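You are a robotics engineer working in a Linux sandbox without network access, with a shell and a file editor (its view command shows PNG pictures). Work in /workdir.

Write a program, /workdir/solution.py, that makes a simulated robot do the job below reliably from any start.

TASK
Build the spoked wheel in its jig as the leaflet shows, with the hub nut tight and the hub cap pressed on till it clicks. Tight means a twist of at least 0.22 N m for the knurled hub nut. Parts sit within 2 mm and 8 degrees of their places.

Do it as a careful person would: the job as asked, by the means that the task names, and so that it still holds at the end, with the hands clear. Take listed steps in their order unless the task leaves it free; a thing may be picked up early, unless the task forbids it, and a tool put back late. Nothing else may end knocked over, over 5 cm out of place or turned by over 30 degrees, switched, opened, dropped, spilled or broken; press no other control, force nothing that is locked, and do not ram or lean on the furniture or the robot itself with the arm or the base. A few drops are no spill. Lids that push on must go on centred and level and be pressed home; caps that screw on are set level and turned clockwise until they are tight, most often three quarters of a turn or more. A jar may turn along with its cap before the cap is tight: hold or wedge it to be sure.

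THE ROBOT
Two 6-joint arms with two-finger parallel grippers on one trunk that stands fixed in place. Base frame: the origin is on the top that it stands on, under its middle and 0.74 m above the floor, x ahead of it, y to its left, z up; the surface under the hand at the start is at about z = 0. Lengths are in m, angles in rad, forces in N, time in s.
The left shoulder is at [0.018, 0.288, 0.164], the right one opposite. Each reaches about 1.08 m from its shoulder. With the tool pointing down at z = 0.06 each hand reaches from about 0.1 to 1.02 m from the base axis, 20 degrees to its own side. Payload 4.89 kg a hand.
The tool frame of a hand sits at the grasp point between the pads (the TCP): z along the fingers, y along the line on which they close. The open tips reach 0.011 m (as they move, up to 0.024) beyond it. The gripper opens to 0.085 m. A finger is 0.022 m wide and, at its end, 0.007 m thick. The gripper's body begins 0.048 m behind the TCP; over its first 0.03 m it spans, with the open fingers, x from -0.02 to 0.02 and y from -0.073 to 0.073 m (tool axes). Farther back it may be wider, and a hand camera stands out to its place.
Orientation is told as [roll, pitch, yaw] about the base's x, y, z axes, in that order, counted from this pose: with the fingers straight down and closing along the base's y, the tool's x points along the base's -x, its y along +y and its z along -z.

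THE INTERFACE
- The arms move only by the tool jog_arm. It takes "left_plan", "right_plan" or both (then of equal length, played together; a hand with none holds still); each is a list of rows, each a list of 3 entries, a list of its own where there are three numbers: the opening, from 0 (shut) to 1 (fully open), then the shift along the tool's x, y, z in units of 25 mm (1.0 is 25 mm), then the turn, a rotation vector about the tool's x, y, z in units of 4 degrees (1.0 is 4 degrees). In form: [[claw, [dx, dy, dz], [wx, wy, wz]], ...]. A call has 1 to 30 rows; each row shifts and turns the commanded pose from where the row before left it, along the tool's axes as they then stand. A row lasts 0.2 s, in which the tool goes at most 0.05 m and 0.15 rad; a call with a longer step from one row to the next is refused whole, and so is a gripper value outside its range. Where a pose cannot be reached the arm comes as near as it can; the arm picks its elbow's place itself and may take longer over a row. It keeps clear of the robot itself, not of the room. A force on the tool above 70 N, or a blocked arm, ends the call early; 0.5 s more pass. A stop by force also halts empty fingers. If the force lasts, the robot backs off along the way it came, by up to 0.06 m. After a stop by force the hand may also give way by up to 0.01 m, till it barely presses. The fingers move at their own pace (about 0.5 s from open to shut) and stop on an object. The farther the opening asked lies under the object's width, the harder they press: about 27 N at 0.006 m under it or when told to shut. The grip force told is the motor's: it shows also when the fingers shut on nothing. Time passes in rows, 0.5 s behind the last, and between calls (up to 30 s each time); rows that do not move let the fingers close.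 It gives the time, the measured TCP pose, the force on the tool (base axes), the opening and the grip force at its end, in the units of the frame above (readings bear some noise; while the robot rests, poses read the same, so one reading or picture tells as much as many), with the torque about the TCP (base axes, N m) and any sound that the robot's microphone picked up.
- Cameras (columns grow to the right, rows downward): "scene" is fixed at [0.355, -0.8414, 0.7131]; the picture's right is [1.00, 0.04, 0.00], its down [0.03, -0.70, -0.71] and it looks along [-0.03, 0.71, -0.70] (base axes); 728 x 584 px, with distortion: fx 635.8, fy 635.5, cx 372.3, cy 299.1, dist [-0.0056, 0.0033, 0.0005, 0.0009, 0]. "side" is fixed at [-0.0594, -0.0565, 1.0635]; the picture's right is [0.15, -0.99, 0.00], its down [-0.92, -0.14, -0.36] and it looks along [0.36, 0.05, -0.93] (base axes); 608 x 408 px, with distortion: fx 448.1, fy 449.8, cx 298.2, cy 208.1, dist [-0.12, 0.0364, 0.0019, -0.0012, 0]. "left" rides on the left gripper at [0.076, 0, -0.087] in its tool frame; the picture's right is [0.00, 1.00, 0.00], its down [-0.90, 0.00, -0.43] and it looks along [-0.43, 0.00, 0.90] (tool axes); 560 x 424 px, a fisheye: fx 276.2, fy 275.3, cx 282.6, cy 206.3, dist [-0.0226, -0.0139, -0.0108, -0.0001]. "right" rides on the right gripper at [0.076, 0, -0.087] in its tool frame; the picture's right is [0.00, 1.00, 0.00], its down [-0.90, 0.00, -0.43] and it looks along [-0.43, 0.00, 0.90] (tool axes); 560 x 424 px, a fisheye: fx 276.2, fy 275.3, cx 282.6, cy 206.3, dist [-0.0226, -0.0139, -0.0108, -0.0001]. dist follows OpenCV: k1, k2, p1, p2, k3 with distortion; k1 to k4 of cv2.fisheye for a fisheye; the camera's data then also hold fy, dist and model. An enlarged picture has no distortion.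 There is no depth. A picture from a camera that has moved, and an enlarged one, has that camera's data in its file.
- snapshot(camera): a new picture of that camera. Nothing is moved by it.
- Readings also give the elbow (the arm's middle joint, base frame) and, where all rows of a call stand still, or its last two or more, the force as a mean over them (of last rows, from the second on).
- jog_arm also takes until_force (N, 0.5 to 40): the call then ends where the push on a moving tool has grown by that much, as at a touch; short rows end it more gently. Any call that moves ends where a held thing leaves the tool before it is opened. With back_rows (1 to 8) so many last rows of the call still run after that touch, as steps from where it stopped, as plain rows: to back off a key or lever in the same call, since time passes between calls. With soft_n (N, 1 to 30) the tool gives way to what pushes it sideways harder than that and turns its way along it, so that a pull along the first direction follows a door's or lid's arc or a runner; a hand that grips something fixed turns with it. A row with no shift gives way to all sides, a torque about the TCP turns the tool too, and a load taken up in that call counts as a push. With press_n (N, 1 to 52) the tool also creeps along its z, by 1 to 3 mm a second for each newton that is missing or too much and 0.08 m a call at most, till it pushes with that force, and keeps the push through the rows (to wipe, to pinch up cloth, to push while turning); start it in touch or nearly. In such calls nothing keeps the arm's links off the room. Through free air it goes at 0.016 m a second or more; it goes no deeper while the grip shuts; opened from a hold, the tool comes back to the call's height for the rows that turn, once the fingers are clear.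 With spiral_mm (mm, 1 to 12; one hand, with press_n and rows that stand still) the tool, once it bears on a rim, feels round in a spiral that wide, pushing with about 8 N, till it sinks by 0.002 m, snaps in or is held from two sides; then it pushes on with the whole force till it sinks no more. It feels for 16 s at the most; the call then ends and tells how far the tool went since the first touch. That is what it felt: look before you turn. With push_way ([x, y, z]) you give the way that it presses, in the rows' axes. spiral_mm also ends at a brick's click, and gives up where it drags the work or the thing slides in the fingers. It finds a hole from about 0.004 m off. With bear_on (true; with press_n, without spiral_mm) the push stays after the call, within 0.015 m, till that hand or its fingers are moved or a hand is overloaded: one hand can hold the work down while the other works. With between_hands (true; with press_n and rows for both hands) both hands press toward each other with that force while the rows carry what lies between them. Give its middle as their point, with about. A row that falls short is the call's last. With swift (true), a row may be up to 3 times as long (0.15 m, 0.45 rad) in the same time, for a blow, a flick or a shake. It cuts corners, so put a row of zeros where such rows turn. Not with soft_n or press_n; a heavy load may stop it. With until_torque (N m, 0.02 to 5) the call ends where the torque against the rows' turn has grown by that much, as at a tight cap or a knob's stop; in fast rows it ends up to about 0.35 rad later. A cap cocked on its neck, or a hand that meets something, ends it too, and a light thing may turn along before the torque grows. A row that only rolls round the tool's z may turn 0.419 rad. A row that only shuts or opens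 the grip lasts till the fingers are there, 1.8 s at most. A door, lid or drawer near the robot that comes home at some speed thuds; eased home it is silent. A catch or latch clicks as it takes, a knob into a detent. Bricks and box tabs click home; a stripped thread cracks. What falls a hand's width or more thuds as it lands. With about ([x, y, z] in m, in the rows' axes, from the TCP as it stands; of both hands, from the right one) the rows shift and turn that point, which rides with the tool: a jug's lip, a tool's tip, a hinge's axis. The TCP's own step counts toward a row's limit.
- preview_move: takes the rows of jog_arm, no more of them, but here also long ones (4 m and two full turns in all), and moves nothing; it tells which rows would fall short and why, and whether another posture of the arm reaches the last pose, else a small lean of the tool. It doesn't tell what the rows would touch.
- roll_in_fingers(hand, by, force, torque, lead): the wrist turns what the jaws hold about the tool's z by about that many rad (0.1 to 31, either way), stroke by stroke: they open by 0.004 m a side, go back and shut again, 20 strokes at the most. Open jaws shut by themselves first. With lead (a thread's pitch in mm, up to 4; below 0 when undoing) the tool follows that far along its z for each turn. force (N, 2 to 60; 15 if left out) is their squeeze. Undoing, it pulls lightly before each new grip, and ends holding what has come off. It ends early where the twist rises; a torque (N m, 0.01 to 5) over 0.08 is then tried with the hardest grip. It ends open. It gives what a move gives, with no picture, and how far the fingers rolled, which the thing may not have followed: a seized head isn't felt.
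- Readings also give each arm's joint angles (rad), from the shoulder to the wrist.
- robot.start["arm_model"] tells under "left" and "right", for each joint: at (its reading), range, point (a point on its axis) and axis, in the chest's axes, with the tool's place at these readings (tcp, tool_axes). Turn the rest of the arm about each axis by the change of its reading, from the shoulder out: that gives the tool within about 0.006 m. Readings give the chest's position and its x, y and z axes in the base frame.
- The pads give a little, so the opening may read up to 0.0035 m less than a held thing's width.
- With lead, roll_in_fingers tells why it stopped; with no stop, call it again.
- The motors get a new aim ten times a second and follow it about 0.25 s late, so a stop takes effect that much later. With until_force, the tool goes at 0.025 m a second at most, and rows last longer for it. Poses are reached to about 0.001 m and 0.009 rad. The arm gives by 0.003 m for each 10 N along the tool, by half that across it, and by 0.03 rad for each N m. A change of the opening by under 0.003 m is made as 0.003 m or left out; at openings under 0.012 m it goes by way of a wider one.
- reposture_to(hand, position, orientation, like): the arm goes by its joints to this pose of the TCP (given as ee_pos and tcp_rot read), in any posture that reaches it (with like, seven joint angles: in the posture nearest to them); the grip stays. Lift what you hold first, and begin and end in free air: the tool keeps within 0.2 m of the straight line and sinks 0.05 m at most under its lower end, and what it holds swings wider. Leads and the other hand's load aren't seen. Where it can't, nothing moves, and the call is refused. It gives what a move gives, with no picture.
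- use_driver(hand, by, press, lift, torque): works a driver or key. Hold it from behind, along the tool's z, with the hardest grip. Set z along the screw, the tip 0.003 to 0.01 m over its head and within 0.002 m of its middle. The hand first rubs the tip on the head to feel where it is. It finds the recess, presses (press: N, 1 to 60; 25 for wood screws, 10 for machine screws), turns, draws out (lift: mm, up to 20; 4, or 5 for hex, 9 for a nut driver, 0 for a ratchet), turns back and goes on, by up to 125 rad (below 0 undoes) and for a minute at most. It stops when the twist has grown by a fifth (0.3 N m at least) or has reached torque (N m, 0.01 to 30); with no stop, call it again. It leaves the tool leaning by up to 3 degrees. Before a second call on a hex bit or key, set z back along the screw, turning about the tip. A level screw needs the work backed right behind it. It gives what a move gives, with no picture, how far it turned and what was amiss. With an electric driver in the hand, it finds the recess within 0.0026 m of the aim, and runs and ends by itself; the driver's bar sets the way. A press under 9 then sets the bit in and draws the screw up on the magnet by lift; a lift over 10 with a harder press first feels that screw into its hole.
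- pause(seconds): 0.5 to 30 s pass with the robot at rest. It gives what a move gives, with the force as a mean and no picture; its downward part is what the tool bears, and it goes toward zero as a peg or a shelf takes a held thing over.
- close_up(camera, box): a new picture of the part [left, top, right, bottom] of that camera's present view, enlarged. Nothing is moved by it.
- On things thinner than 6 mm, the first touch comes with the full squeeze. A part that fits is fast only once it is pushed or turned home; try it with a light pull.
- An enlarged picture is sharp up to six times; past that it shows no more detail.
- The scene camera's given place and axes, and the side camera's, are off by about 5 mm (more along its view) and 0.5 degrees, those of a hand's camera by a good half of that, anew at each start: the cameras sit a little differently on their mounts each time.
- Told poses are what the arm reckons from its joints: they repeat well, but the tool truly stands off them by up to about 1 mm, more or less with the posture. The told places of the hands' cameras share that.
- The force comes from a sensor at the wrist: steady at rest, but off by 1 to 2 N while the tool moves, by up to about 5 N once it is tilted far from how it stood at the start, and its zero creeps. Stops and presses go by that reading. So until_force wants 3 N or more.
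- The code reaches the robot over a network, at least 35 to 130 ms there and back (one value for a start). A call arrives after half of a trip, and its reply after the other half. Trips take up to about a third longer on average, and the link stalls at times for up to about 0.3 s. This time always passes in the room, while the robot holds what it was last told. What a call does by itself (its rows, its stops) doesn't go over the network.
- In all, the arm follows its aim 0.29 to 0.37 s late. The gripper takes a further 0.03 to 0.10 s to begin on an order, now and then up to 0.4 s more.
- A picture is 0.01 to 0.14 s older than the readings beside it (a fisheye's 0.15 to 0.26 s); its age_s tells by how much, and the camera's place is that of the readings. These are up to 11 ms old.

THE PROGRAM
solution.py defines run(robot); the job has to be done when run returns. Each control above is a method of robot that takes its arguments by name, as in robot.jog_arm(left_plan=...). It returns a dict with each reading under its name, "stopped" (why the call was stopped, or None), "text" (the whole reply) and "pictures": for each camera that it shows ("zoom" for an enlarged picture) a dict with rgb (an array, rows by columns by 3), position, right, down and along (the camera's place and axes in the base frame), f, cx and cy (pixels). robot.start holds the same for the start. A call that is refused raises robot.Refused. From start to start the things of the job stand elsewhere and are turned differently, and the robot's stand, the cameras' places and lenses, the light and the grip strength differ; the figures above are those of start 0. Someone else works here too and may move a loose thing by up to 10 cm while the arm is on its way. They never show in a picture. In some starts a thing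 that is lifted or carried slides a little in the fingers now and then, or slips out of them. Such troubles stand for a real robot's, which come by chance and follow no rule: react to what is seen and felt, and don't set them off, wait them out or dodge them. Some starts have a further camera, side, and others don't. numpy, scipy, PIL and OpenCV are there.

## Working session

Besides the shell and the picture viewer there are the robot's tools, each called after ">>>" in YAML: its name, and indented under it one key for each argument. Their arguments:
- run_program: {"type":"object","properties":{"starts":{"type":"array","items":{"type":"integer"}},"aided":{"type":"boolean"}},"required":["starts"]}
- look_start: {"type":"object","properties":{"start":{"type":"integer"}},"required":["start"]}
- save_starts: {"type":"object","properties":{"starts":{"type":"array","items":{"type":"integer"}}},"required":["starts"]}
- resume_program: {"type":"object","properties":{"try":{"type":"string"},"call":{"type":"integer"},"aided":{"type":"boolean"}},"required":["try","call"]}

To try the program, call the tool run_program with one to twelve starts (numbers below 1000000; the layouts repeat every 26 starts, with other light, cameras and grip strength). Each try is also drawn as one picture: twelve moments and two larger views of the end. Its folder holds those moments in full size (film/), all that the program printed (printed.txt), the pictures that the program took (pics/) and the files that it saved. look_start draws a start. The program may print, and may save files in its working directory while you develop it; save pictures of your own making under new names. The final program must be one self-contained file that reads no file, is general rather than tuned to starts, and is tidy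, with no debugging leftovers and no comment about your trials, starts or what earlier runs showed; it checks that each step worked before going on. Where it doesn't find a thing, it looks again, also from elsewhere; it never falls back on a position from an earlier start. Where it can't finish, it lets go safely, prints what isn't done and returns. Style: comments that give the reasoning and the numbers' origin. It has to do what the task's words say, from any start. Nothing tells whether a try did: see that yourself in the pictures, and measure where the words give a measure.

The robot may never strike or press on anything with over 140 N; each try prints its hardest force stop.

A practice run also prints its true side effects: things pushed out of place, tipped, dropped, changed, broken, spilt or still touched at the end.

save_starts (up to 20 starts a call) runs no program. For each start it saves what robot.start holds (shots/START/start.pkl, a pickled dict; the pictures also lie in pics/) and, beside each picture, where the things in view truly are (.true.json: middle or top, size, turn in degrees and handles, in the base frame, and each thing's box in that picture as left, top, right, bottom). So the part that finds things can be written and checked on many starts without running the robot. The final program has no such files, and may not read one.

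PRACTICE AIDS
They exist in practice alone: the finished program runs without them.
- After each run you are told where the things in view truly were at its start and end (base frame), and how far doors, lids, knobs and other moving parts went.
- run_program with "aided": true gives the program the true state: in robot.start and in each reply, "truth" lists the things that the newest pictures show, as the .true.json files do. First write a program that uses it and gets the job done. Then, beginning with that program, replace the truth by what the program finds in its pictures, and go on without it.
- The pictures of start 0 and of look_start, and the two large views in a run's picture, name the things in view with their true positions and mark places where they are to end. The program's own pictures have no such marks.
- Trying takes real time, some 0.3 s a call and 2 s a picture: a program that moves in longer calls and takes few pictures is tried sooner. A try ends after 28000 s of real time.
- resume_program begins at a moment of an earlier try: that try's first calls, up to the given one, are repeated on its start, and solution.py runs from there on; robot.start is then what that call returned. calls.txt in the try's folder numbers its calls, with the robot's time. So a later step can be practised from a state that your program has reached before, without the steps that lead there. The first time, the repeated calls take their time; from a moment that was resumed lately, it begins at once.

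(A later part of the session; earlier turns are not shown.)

```bash
cd /workdir && cat src/10_geometry.py src/20_shape.py src/25_models.py src/27_kinds.py
```

```text
import re
from contextlib import suppress
from copy import copy
from dataclasses import dataclass, replace
from functools import cached_property, partial
from itertools import cycle, islice, product

import cv2
import numpy as np
from scipy.optimize import linear_sum_assignment
from scipy.sparse.csgraph import dijkstra
from scipy.spatial import cKDTree
from scipy.spatial.transform import Rotation

MM = 0.001
UP = np.array([0.0, 0.0, 1.0])


# --------------------------------------------------------------------------
# Poses are 4 x 4 matrices; lengths are in metres unless a name says mm.
# --------------------------------------------------------------------------

def pose(p=(0, 0, 0), R=np.eye(3)):
    T = np.eye(4)
    T[:3, :3], T[:3, 3] = R, p
    return T


def turn(x=0.0, y=0.0, z=0.0):
    return pose(R=cv2.Rodrigues(np.array([x, y, z], float))[0])


def shift(x=0.0, y=0.0, z=0.0):
    return pose((x, y, z))


def nudge(v):
    """The pose of a shift v[:3] and a rotation vector v[3:]."""
    return shift(*v[:3]) @ turn(*v[3:6])


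def turned_about(point, *rotation):
    return shift(*point) @ turn(*rotation) @ shift(*-point)


def inv(T):
    return pose(-T[:3, :3].T @ T[:3, 3], T[:3, :3].T)


def apply(T, points):
    return np.asarray(points, float) @ T[:3, :3].T + T[:3, 3]


def rotvec(T):
    return Rotation.from_matrix(T[:3, :3]).as_rotvec()


def yaw_of(T):
    return np.arctan2(T[1, 0], T[0, 0])


def tilt_of(T):
    return np.arccos(np.clip(T[2, 2], -1, 1))


def wrap(angle, period=2 * np.pi):
    return (angle + period / 2) % period - period / 2


def norm(v):
    return np.linalg.norm(v, axis=-1)


def unit(v):
    return v / np.maximum(norm(v), 1e-12)[..., None]


# --------------------------------------------------------------------------
# Wire models
# --------------------------------------------------------------------------

class Shape:
    """A thing's edges, to be matched with pictures, and its solids, which hide edges.

    The builders take millimetres; z is the thing's own axis, z = 0 its foot.
    """

    def __init__(self, grace=0.0):
        # One row per edge sample: point, direction, and the normal of the face (or zero) that has to
        # look at the camera for the edge to show, or at most by the sine `grace` away from it.
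        self.edges, self.grace = np.zeros((0, 3, 3)), grace
        self.tubes, self.boxes, self.limbs = [], [], []

    def _add(self, points, directions, facing=(0, 0, 0)):
        rows = np.stack(np.broadcast_arrays(points * MM, unit(directions), facing), axis=1)
        self.edges = np.concatenate([self.edges, rows])

    def line(self, a, b, n, spin=0.0, facing=(0, 0, 0)):
        a, b, facing = apply(turn(z=spin), [a, b, facing])
        self._add(a + (np.arange(n)[:, None] + 0.5) / n * (b - a), b - a, facing)

    def circle(self, r, z, n, at=(0, 0), arc=(0, 2 * np.pi), brow=None):
        """With `brow`, a soft edge above a wall that leans in by so much: it shows only as a skyline."""
        a = arc[0] + (np.arange(n) + 0.5) / n * (arc[1] - arc[0])
        c, s = np.cos(a), np.sin(a)
        self._add(np.c_[at[0] + r * c, at[1] + r * s, z + 0 * a], np.c_[-s, c, 0 * a],
                  (0, 0, 0) if brow is None else -np.c_[c, s, brow + 0 * a])

    def tube(self, inner, outer, z0, z1, at=(0, 0), outline=0):
        """A round solid; `outline` samples on either side follow its silhouette."""
        self.tubes.append(np.array([*at, inner, outer, z0, z1]) * MM)
        for k in range(outline):
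            self.limbs.append(np.array([*at, z0 + (k + 0.5) / outline * (z1 - z0), outer]) * MM)

    def box(self, low, high, spin=0.0):
        self.boxes.append((np.array(low) * MM, np.array(high) * MM, turn(z=-spin)))

    @cached_property
    def middle(self):
        return (self.edges[:, 0].min(0) + self.edges[:, 0].max(0)) / 2

    @cached_property
    def corners(self):
        """Points round the rims of all solids: whichever way the thing lies, it rests on some of them."""
        a = np.arange(16) * np.pi / 8
        points = [np.c_[x + r * np.cos(a), y + r * np.sin(a), z + 0 * a] for x, y, _, r, *ends in self.tubes for z in ends]
        points += [apply(inv(back), list(product(*zip(low, high)))) for low, high, back in self.boxes]
        return np.concatenate(points)

    @cached_property
    def radius(self):
        return norm(self.corners - self.middle).max()

    @cached_property
    def core(self):
        """Points that fill its solids."""
        ticks = np.arange(-15, 16) * 3 * MM
        points = self.middle + np.array(list(product(ticks, repeat=3)))
        return points[self.distance(points) < -MM]

    def seen_from(self, eye):
        """Points and directions of all edges and silhouettes, and which of them face the eye."""
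        points, directions, facing = self.edges.transpose(1, 0, 2)
        rays = unit(eye - points)
        end_on = np.abs((rays * directions).sum(1)) > 0.8
        rows = [(points, directions, ((rays * facing).sum(1) >= -self.grace) & ~end_on)]
        if self.limbs:
            limbs = np.array(self.limbs)
            towards = eye[:2] - limbs[:, :2]
            half = np.arccos(np.minimum(limbs[:, 3] / np.maximum(norm(towards), 1e-9), 1))
            for side in (-1, 1):
                a = np.arctan2(towards[:, 1], towards[:, 0]) + side * half
                rows.append((limbs[:, :3] + limbs[:, 3:] * np.c_[np.cos(a), np.sin(a), 0 * a],
                             np.tile(UP, (len(a), 1)), half > 0.3))
        return [np.concatenate(column) for column in zip(*rows)]

    def hides(self, points, eye, grow=-0.15 * MM):
        """Which of the points lie behind a solid, made thicker by `grow`, as the eye sees it."""
        ray = eye - points
        ray = np.where(np.abs(ray) < 1e-9, 1e-9, ray)
        hidden = np.zeros(len(points), bool)
        for x, y, inner, outer, z0, z1 in self.tubes:
            ta, tb = (z0 - grow - points[:, 2]) / ray[:, 2], (z1 + grow - points[:, 2]) / ray[:, 2]
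            t0, t1 = np.maximum(np.minimum(ta, tb), 0), np.minimum(np.maximum(ta, tb), 1)
            p, d = points[:, :2] - (x, y), ray[:, :2]
            nearest = np.minimum(np.maximum(-(p * d).sum(1) / (d * d).sum(1), t0), t1)
            near, first, last = (norm(p + t[:, None] * d) for t in (nearest, t0, t1))
            hidden |= (t1 > t0) & (near < outer + grow) & (np.maximum(first, last) > inner - grow)
        for low, high, back in self.boxes:
            p, d = apply(back, points), apply(back, ray) + 1e-12
            ta, tb = (low - grow - p) / d, (high + grow - p) / d
            hidden |= np.maximum(np.minimum(ta, tb).max(1), 0) < np.minimum(np.maximum(ta, tb).min(1), 1)
        return hidden

    def distance(self, points):
        """How far the points lie from the nearest solid; below zero inside one."""
        gaps = []
        for x, y, inner, outer, z0, z1 in self.tubes:
            r, z = norm(points[:, :2] - (x, y)), points[:, 2]
            gaps.append(np.c_[np.maximum(r - outer, inner - r if inner else -outer), np.maximum(z0 - z, z - z1)])
        for low, high, back in self.boxes:
            p = apply(back, points)
            gaps.append(np.maximum(low - p, p - high))
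        return np.min([norm(np.maximum(g, 0)) + np.minimum(g.max(1), 0) for g in gaps], axis=0)


# The sizes below were measured by fitting these same models to close-ups from
# several sides; they are good to about 0.2 mm. In the hub, the ring and the rim,
# x points along a slot or at a low pin.

FIFTH = 2 * np.pi / 5
PIN_CIRCLE = 96.15 * MM
BOARD_TOP, RIM_TOP, RIM_RADIUS = 14.5 * MM, 58.6 * MM, 108.4 * MM
RACK_TOP = 20 * MM


def board_shape():
    s = Shape()
    s.box((-129.7, -129.7, 0), (129.7, 129.7, 14.5))
    for k in range(4):
        s.box((110.5, -13, 14.5), (132, 13, 38), (k + 0.5) * np.pi / 2)     # the stops round the rim
    return s


def pin_shape():
    s = Shape()
    s.tube(0, 7.0, 14.5, 23.7, outline=4)
    s.circle(7.0, 14.5, 24)
    s.circle(5.5, 25.7, 30)
    return s


def rim_shape(samples):
    s = Shape()
    s.tube(106.95, 109.9, 14.5, 58.6)
    s.tube(86.87, 106.95, 23, 26.4)
    for r, z in ((109.9, 58.6), (106.95, 58.6), (86.87, 26.4)):
        s.circle(r, z, samples)
    for k in range(10):
        a = k * FIFTH / 2
        at = PIN_CIRCLE / MM * np.array([np.cos(a), np.sin(a)])
        foot, tip = (43.2, 51.9) if k % 2 else (26.4, 35.4)
        s.tube(0, 2.5, foot, tip - 2.5, at, outline=3)
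        s.circle(1.5, tip, 12, at)
        if k % 2:       # the high pins stand on blocks
            s.box((87.2, -8.85, 26.4), (106.95, 8.85, foot), a)
            s.line((87.2, -8.85, foot), (87.2, 8.85, foot), 8, a)
            for y in (-8.85, 8.85):
                s.line((87.2, y, foot), (106, y, foot), 8, a)
    return s


def leaflet_shape():
    """A card that leans back from its foot at x = 0; a stair of boxes fills the room under it."""
    s = Shape()
    for k in range(14):
        s.box((k * 190 / 14, -210, 0), (193, 210, (k + 0.7) * 265 / 14))
    return s


def slotted_shape(bore):
    s = Shape()
    s.tube(bore, 28, 0, 11.5, outline=7)
    s.circle(28, 0, 60)
    s.circle(28, 11.5, 60)
    gap = np.arcsin(6.7 / 27.5)
    for k in range(5):
        a = k * FIFTH
        s.circle(27.5, 16.5, 10, arc=(a + gap, a + FIFTH - gap))
        for x0, x1, half in ((14.5, 19, 2.5), (19, 26.5, 6), (23.5, 25.5, 9.5)):
            s.box((x0, -half, 11.5), (x1, half, 16.5), a + FIFTH / 2)
        for side in (-1, 1):
            s.line((14.5, side * 6.7, 16.5), (26, side * 6.7, 16.5), 7, a)
            s.line((14.5, side * 5.45, 12), (26, side * 5.45, 12), 7, a, facing=(0, -side, 0))
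    return s


def hub_shape():
    s = slotted_shape(0)
    s.tube(0, 13, 12, 48.5, outline=12)
    s.tube(7.45, 11, 49.5, 61.5, outline=5)
    for r, z, n in ((13, 41.5, 24), (11, 49.5, 24), (11, 61.5, 40), (7.45, 61.5, 40)):
        s.circle(r, z, n)
    return s


def ring_shape():
    s = slotted_shape(13.45)
    s.circle(13.45, 0, 40)
    s.circle(13.45, 11.5, 40)
    return s


def washer_shape(bore, r, height):
    s = Shape()
    s.tube(bore, r, 0, height, outline=2)
    for z in (0, height):
        s.circle(r, z, 67)
        s.circle(bore, z, 50)
    return s


def bush_shape():
    s = Shape()
    s.tube(0, 7.1, 0, 28, outline=12)
    s.tube(4.95, 10.5, 28, 36, outline=4)
    for r, z, n in ((6.75, 0, 24), (4.95, 0, 16), (10.5, 28, 36), (10.5, 36, 40), (4.95, 36, 24)):
        s.circle(r, z, n)
    return s


def cap_shape():
    s = Shape()
    s.tube(0, 16.5, 0, 3)
    s.tube(0, 15.55, 3, 16.3, outline=6)
    s.tube(0, 13, 16.3, 20.6)
    s.tube(0, 4, 20.6, 22.5)
    for r, z in ((11.5, 0), (16.5, 0), (16.5, 3), (15.55, 3)):
        s.circle(r, z, 44)
    s.circle(15.55, 16.3, 56, brow=0.0)
    s.circle(13, 20.6, 48, brow=0.6)
    return s


def spoke_shape():
    """The eye is at the origin and the plain end at -x."""
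    s = Shape(grace=0.55)       # the edges of its lower face show only when it is seen nearly edge on
    s.box((-80.8, -4.95, 0), (-3.3, 4.95, 4))
    s.box((-7.8, -7.95, 0), (8.75, 7.95, 4))
    half = [(-80.8, 4.95), (-19.7, 4.95), (-7.8, 7.95), (8.75, 7.95)]
    corners = np.array(half + [(x, -y) for x, y in half[::-1]])
    for z, up in ((0, -1), (4, 1)):
        s.circle(3.3, z, 18)
        for a, b in zip(corners, np.roll(corners, -1, axis=0)):
            s.line((*a, z), (*b, z), max(7, int(norm(b - a) / 3)), facing=(0, 0, up))
    for x, y in corners[[0, 3, 4, 7]]:
        s.line((x, y, 0.5), (x, y, 3.5), 5, facing=(0, np.sign(y), 0))
    return s


BOARD, PIN, LEAFLET = board_shape(), pin_shape(), leaflet_shape()
RIM, RIM_PINS = rim_shape(110), rim_shape(0)


@dataclass(eq=False)
class Kind:
    """A kind of part: how it looks, how it is held and how it goes on."""
    name: str
    shape: Shape
    material: str
    width: float            # between the pads
    grips: tuple            # points to hold it by (mm), the best first
    depth: float            # how far the fingertips pass such a point
    entry: float            # how far over its seat it first meets what guides it
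    tilts: tuple = (0,)     # the ways it can lie, in degrees from upright
    period: float = 0.0     # the turn after which it looks the same; 0 if it is round
    count: int = 1
    spare_grips: tuple = ()     # (point, width) in mm: good for getting it out of a tight place, not for setting it in
    bore: float = 0.0       # the radius of a hole that a fingertip goes into

    def resting(self, tilt):
        """Its pose when it lies at this tilt with its middle over the origin."""
        tilted = turn(y=tilt) @ shift(*-self.shape.middle)
        return shift(z=-apply(tilted, self.shape.corners)[:, 2].min()) @ tilted

    def spins(self, tilt, blur):
        """Turns about the vertical, close enough together that no edge jumps by over twice the blur."""
        period = self.period if abs(np.sin(tilt)) < 0.1 else 2 * np.pi
        return np.linspace(0, period, 1 + int(period * self.shape.radius / (2 * blur)), endpoint=False)

    def attitudes(self, blur):
        """Poses, with its middle at the origin, for every way that it may lie propped on other things."""
        step = 2 * blur / self.shape.radius if self is SPOKE else 0.25
        if self is SPOKE:       # flat or on its edge; one end on the rim's top and one on the table make 0.7 rad
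            turns = product((0, np.pi / 2), np.arange(0, 2 * np.pi, step), np.linspace(-0.6, 0.6, 7))
        else:                   # a washer looks the same either way up
            most = np.pi if self.tilts[1:] else np.pi / 2
            turns = [(0, spin, tilt) for tilt in np.linspace(0, most, 2 + int(most / step))
                     for spin in np.linspace(0, 2 * np.pi, 1 + int(2 * np.pi * np.sin(tilt) / step), endpoint=False)]
        return [turn(z=spin) @ turn(y=tilt) @ turn(x=roll) @ shift(*-self.shape.middle) for roll, spin, tilt in turns]

    def slips(self):
        """Moves that leave most of its edges where they are, so that a fit can't find them."""
        if self is SPOKE:
            return [shift(x * MM) @ turned_about(self.shape.middle, 0, 0, spin)
                    for x in range(-36, 37, 3) for spin in (0, np.pi)]
        return [turn(z=k * FIFTH / 18) for k in range(18 if self.period else 1)]


# The grips keep the fingertips off whatever is already built round the part's seat.
HUB = Kind("hub", hub_shape(), "steel", 26 * MM, ((0, 0, 38),), 6 * MM, 11 * MM, (0, 90, 110), FIFTH,
           spare_grips=(((0, 0, 56), 22), ((0, 0, 6), 56)))
SPOKE = Kind("spoke", spoke_shape(), "steel", 10 * MM, ((-36, 0, 2), (-31, 0, 2), (-50, 0, 2)), 6 * MM, 9 * MM,
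             period=2 * np.pi, count=10, spare_grips=(((-63, 0, 2), 10), ((-76, 0, 2), 10), ((4, 0, 2), 16)))
RING = Kind("ring", ring_shape(), "steel", 56 * MM, ((0, 0, 7),), 5 * MM, 45.5 * MM, (0, 180, 90), FIFTH, bore=13.5 * MM)
COVER = Kind("cover", washer_shape(13.55, 28, 9), "steel", 55.5 * MM, ((0, 0, 5),), 3.5 * MM, 29 * MM, bore=13.5 * MM)
NUT = Kind("nut", washer_shape(13.4, 20.8, 11), "brass", 41.6 * MM, ((0, 0, 6),), 3.5 * MM, 15 * MM, bore=13.5 * MM)
BUSH = Kind("bush", bush_shape(), "bronze", 21 * MM, ((0, 0, 32),), 3 * MM, 28 * MM, (0, 83, 180),
            spare_grips=(((0, 0, 10), 14),))
CAP = Kind("cap", cap_shape(), "brass", 31 * MM, ((0, 0, 10),), 5 * MM, 14 * MM, (0, 180, 93))
KINDS = (HUB, RING, COVER, NUT, CAP, BUSH, SPOKE)


@dataclass(eq=False)
class Part:
    kind: Kind
    place: np.ndarray
    built: bool = False
    guessed: bool = False       # seen only from afar so far

    @property
    def middle(self):
        return apply(self.place, self.kind.shape.middle)

    @property
    def foot(self):
        return apply(self.place, self.kind.shape.corners)[:, 2].min()

    def laid_on(self, floor):
        """The pose in which it comes to rest on a level surface of this height, from just over it."""
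        tilt = min(np.radians(self.kind.tilts), key=lambda t: abs(t - tilt_of(self.place)))
        about = unit(np.cross(UP, self.place[:3, 2]))
        level_part = Part(self.kind, turned_about(self.middle, *about * (tilt - tilt_of(self.place))) @ self.place)
        return shift(z=floor - level_part.foot) @ level_part.place

    def rests_on(self, *floors):
        return any(np.allclose(self.laid_on(floor), self.place, atol=0.1 * MM) for floor in floors)
```

```bash
cd /workdir && cat src/30_view.py src/35_match.py
```

```text
# --------------------------------------------------------------------------
# Pictures, and fitting wire models to them
# --------------------------------------------------------------------------

# log(green / red) and log(blue / green) of each material, measured after
# balancing the picture on the grey gripper. They vary by about 0.04 with the light.
TINTS = {"mat": (0.21, -0.15), "table": (0.075, 0.11), "steel": (-0.015, 0.0), "wood": (-0.17, -0.25),
         "brass": (-0.13, -0.52), "bronze": (-0.35, -0.38), "paint": (-0.65, -0.15)}


class View:
    """A picture of a hand camera. `told` is the camera's pose as the robot reckons it."""

    def __init__(self, picture, told, mount_error=np.eye(4), white=(1, 1, 1), hand=()):
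        self.rgb = np.ascontiguousarray(picture["rgb"])
        self.told, self.camera, self.white = told, told @ mount_error, white
        self.focal = np.array([picture["f"], picture.get("fy", picture["f"])])
        self.centre = np.array([picture["cx"], picture["cy"]])
        self.fisheye = np.array(picture["dist"]) if picture.get("model") == "fisheye" else None
        self.hand = list(hand)      # (shape, pose) of what rides in front of the lens
        self.blank, self._nearness = np.zeros(self.rgb.shape[:2], bool), {}

    def without(self, things):
        """This view with known things blanked out, so that a search doesn't take them for something else."""
        blank, other = np.zeros(self.blank.shape, np.uint8), copy(self)
        for shape, place in things:
            corners = apply(inv(self.camera) @ place, shape.corners)
            if len(ahead := corners[corners[:, 2] > 0.02]):
                cv2.fillConvexPoly(blank, cv2.convexHull(np.int32(self.pixels(ahead) + 0.5)), 1)
        other.blank, other._nearness = cv2.dilate(blank, np.ones((5, 5))) > 0, {}
        return other

    def _bend(self, angle):
        return angle * np.polyval(np.r_[self.fisheye[::-1], 1], angle ** 2)

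    def pixels(self, local):
        """Where points given in the camera's own axes fall in the picture."""
        if self.fisheye is None:
            return local[..., :2] / np.maximum(local[..., 2:], 1e-4) * self.focal + self.centre
        r = np.maximum(norm(local[..., :2]), 1e-9)
        bent = self._bend(np.minimum(np.arctan2(r, local[..., 2]), 1.3))
        return local[..., :2] * (bent / r)[..., None] * self.focal + self.centre

    def project(self, points):
        return self.pixels(apply(inv(self.camera), points))

    def scale(self, point):
        """Pixels per metre at a point."""
        return self.focal[0] / norm(point - self.camera[:3, 3])

    def shows(self, pixels, margin=3):
        inside = ((pixels > margin) & (pixels < np.array(self.rgb.shape[1::-1]) - 1 - margin)).all(-1)
        if self.fisheye is not None:    # the lens's image circle ends 1.0 rad from its axis
            inside &= norm((pixels - self.centre) / self.focal) < 0.97
        return inside

    def sees(self, points, others=(), grow=2 * MM):
        """Which of the points lie in the picture with nothing known in front of them."""
        local = apply(inv(self.camera), points)
        seen = self.shows(self.pixels(local)) & (local[:, 2] > 0.01)
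        for other, where in (*self.hand, *others):
            back = inv(where)
            seen[seen] = ~other.hides(apply(back, points[seen]), apply(back, self.camera[:3, 3]), grow)
        return seen

    def cells(self, pixels):
        """Row and column indices of pixel positions, held inside the picture."""
        index = np.clip(pixels + 0.5, 0, np.array(self.rgb.shape[1::-1]) - 1).astype(int)
        return index[..., 1], index[..., 0]

    @cached_property
    def materials(self):
        """A mask for each material. Highlights wash the tint out, so they count for a yellow metal beside them."""
        smooth = cv2.GaussianBlur(self.rgb.astype(np.float32), (0, 0), 1.0)
        tint = np.diff(np.log((smooth + 2) / self.white), axis=-1)
        nearest = np.argmin([norm(tint - t) for t in TINTS.values()], axis=0)
        masks = {name: nearest == k for k, name in enumerate(TINTS)}
        highlight, patch = (smooth[..., 0] > 225) & (tint[..., 1] < 0.03), np.ones((int(0.03 * self.focal[0]),) * 2)
        for name in ("brass", "bronze"):
            masks[name] |= highlight & (cv2.dilate(np.uint8(masks[name] & ~highlight), patch) > 0)
        masks["steel"] |= smooth.min(-1) > 225
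        # The walls can have the table's tint, but they are about twice as bright as the mat.
        light = smooth.mean(-1) / np.median(np.r_[smooth.mean(-1)[masks["mat"]], 80])
        masks["bare"] = (masks["mat"] | masks["table"]) & (0.3 < light) & (light < 1.6)
        return masks

    def share(self, material, points, size):
        """How much of a patch of this size round each point shows the material."""
        side = max(1, int(size * np.median(self.scale(points)))) | 1
        tinted = np.float32(self.materials[material] & ~self.blank)
        return cv2.blur(tinted, (side, side))[self.cells(self.project(points))]

    @cached_property
    def gradient(self):
        smooth = cv2.GaussianBlur(self.rgb.astype(np.float32), (0, 0), 0.9)
        return [cv2.Scharr(smooth, -1, dx, 1 - dx, scale=1 / 32) for dx in (1, 0)]

    @cached_property
    def grain(self):
        """The slope, in grey levels a pixel, that an edge needs to stand out from the noise."""
        return float(np.clip(2.5 * np.percentile(norm(self.gradient[0]), 40), 1.2, 3.5))

    def nearness(self, blur):
        """For eight directions, how near each pixel lies to an edge with that normal (1: on it)."""
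        blur = max(1, round(blur))
        if blur not in self._nearness:
            gx, gy = self.gradient
            edges = cv2.Canny((16 * gx).astype(np.int16), (16 * gy).astype(np.int16),
                              12 * self.grain, 22 * self.grain, L2gradient=True) > 0
            edges &= ~self.blank
            way = np.arctan2(2 * (gx * gy).sum(-1), (gx * gx - gy * gy).sum(-1)) / 2
            away = [cv2.distanceTransform(np.uint8(~edges | (np.abs(wrap(way - k * np.pi / 8, np.pi)) > 0.36)),
                                          cv2.DIST_L2, 3) for k in range(8)]
            near = np.exp(-0.5 * (np.minimum(away, 99) / blur) ** 2)
            # Clutter has edges every way, so those at right angles count against a match.
            self._nearness[blur] = near - 0.3 * np.roll(near, 4, axis=0)
        return self._nearness[blur]

    def outline(self, shape, place, others=()):
        """The edge samples of a shape that this picture should show: points, pixels, normals."""
        eye = apply(inv(place), self.camera[:3, 3])
        points, directions, keep = shape.seen_from(eye)
        keep[keep] = ~shape.hides(points[keep], eye)
        keep[keep] = self.sees(apply(place, points[keep]), others, -0.15 * MM)
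        points, directions = points[keep], directions[keep]
        pixels = self.project(apply(place, points))
        along = unit(self.project(apply(place, points + 0.1 * MM * directions)) - pixels)
        return points, pixels, along[:, ::-1] * (1, -1)

    def find_edges(self, pixels, normals, reach):
        """For each sample, the offset along its normal of the likeliest edge within `reach` pixels,
        and that edge's strength (0: there is none)."""
        if not len(pixels):
            return np.zeros(0), np.zeros(0)
        steps = np.arange(-int(reach) - 2, int(reach) + 3)
        probes = (pixels[:, None] + steps[:, None] * normals[:, None]).astype(np.float32)
        gx, gy = (cv2.remap(g, probes, None, cv2.INTER_LINEAR) for g in self.gradient)
        nx, ny = normals.T[:, :, None, None]
        across = gx * nx + gy * ny
        size = norm(across)
        before, here, after = size[:, :-2], size[:, 1:-1], size[:, 2:]
        aslant = norm(gy * nx - gx * ny)[:, 1:-1]
        # An edge is a peak above the grain within 27 degrees of the model's way.
        peak = (here >= before) & (here > after) & (here > np.maximum(self.grain, 2 * aslant))
        worth = peak * np.sqrt(np.minimum(here, 25)) * np.exp(-(steps[1:-1] / (reach + 1)) ** 2)
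        top = np.arange(len(pixels)), worth.argmax(1)
        curve = np.minimum(before[top] - 2 * here[top] + after[top], -1e-6)
        offset = steps[1:-1][top[1]] + np.clip((before[top] - after[top]) / (2 * curve), -0.5, 0.5)
        return offset, here[top] * peak[top]


def best(results):
    """The best of some (merit, place)."""
    return max(results, key=lambda result: result[0], default=(0.0, None))


def grid(radius, step):
    """Level offsets that fill a disc."""
    ticks = np.arange(-int(radius / step), int(radius / step) + 1) * step
    offsets = np.stack(np.meshgrid(ticks, ticks, [0.0]), axis=-1).reshape(-1, 3)
    return offsets[norm(offsets) <= radius]


def search(views, shape, places, offsets, blur):
    """Tries each place, moved by each offset, against the edges. For each offset: best score and place."""
    scores = np.zeros((len(places), len(offsets)))
    middle = apply(places[0], shape.middle)
    for score, place in zip(scores, places):
        count = 10      # a few samples that always miss, so that a barely visible shape can't win
        for view in views:
            points, _, normals = view.outline(shape, place)
            some = np.unique(np.linspace(0, len(points), 70, endpoint=False).astype(int))[:len(points)]
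            way = np.round(np.arctan2(normals[some, 1], normals[some, 0]) * 8 / np.pi).astype(int) % 8
            local = apply(inv(view.camera) @ place, points[some]) + (offsets @ view.camera[:3, :3])[:, None]
            score += view.nearness(blur * view.scale(middle))[(way, *view.cells(view.pixels(local)))].sum(1)
            count += len(some)
        score /= count
    return scores.max(0), scores.argmax(0)


def best_match(views, shape, places, offsets, blur):
    scores, which = search(views, shape, places, offsets, blur)
    return shift(*offsets[scores.argmax()]) @ places[which[scores.argmax()]]


def fit(views, shape, place, spread, reach=2 * MM, others=(), axes=np.eye(4), mount_spread=None):
    """Moves a shape till its edges lie on the pictures' edges, which may be up to `reach` away.

    `spread` is how far the first guess may be off: three shifts along `axes` and three turns
    about them through the shape's middle. With `mount_spread`, the views' cameras move as well,
    all alike. Each round looks less far, and gives ever less weight to edges that don't agree.
    """
    pivot = pose(apply(place, shape.middle), axes[:3, :3])
    stiffness = np.diag(np.maximum(np.r_[spread, np.zeros(6) if mount_spread is None else mount_spread], 1e-7) ** -2.0)
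    cameras = [view.camera for view in views]
    x = np.zeros(12)

    def placed(x):
        return pivot @ nudge(x[:6]) @ inv(pivot) @ place

    for far in np.geomspace(max(reach * views[0].scale(pivot[:3, 3]), 2.5), 1.5, 6):
        slopes, misses, weights = [], [], []
        for view, camera in zip(views, cameras):
            points, pixels, normals = view.outline(shape, placed(x), others)
            offset, strength = view.find_edges(pixels, normals, far)
            tried = [view.pixels(apply(inv(camera @ nudge(y[6:])) @ placed(y), points)) for y in x + 1e-5 * np.eye(12)]
            slopes.append(((np.array(tried) - pixels) * normals).sum(-1).T / 1e-5)
            misses.append(offset)
            weights.append(np.minimum(strength, 6) / 6)
        slope, miss, weight = map(np.concatenate, (slopes, misses, weights))
        step = np.zeros(12)
        for k in range(6):
            # Neighbouring samples share their errors, so each counts as a tenth of a measurement.
            trust = 0.1 * weight / (1 + ((slope @ step - miss) * (1 + k / 2) / far) ** 2) ** 2
            step = np.linalg.solve(slope.T @ (slope * trust[:, None]) + stiffness,
                                   slope.T @ (trust * miss) - stiffness @ x)
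        x += step
        if mount_spread is not None:
            for view, camera in zip(views, cameras):
                view.camera = camera @ nudge(x[6:])
    return placed(x)


def support(views, shape, place, others=()):
    """The share of a shape's visible edges that the pictures bear out, within 0.4 mm or a pixel."""
    hits = count = 0
    for view in views:
        _, pixels, normals = view.outline(shape, place, others)
        near = max(0.4 * MM * view.scale(apply(place, shape.middle)), 1.0)
        offset, strength = view.find_edges(pixels, normals, near)
        hits += np.sum((strength > 0) & (np.abs(offset) < near))
        count += len(pixels)
    return hits / max(count, 50)


def tint_match(view, kind, place, others=()):
    """1 where the kind's colour fills the part's silhouette and stops there, down to 0."""
    eye, size = apply(inv(place), view.camera[:3, 3]), kind.shape.radius + 10 * MM
    across = np.linalg.svd([kind.shape.middle - eye])[2][::-1]
    plane = kind.shape.middle + grid(size, size / 18) @ across
    inside, skin, around = (kind.shape.hides(2 * plane - eye, eye, grow * MM) for grow in (-1, 3, 8))
    plane, beyond = apply(place, plane), apply(place, 2 * plane - eye)
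    tinted = view.materials[kind.material][view.cells(view.project(plane))]
    fill, spill = tinted[inside & view.sees(plane, others, 0)], tinted[around & ~skin & view.sees(beyond, others)]
    # Shade takes the tint from part of a thing, and turns some of its surroundings grey.
    excused = 0.15 if kind.material == "steel" else 0.0
    return min(1.0, fill.sum() / (0.75 * len(fill) + 1)) * min(1.0, 1 + excused - spill.sum() / (len(spill) + 20))


def merit(view, kind, place, others=()):
    """How well a picture shows a part at this place, 0 to 1."""
    edges = support([view], kind.shape, place, others)
    if view.fisheye is not None:        # in wide pictures edges alone prove too little
        return edges * tint_match(view, kind, place, others) ** 2
    if kind.material != "steel":        # the yellow metals shine, which softens their edges, but their colour tells
        return max(edges, np.sqrt(edges) * tint_match(view, kind, place, others) ** 2)
    return edges


def apart(shape, place, other):
    """How far the shape's farthest point moves from one place to the other."""
    return norm(apply(place, shape.corners) - apply(other, shape.corners)).max()


def level(across, spin):
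    """The spread of a thing that lies on a known surface."""
    return np.array([across, across, 0, 0, 0, spin])


def locate(view, kind, guess, radius, spin, others=()):
    """Finds a lying part within `radius` and a turn of `spin` of the guess: (merit, place)."""
    size = kind.shape.radius
    if abs(guess[2, 2]) > 0.99:
        spin = min(spin, kind.period / 2)
    finest = max(0.7 * MM, 1 / view.scale(guess[:3, 3]))
    while True:         # each round searches, four times finer, round the best of the round before
        blur = max(radius / 6, finest)
        middle, n = apply(guess, kind.shape.middle), int(np.ceil(spin * size / blur / 1.5))
        places = [turned_about(middle, 0, 0, a) @ guess for a in np.linspace(-spin, spin, 2 * n + 1)]
        guess = best_match([view], kind.shape, places, grid(radius, blur), blur)
        radius, spin = 1.5 * blur, min(spin, 2 * blur / size)
        if blur == finest:
            break
    place = fit([view], kind.shape, guess, level(2 * blur, spin), 1.5 * blur, others)
    return merit(view, kind, place, others), place
```

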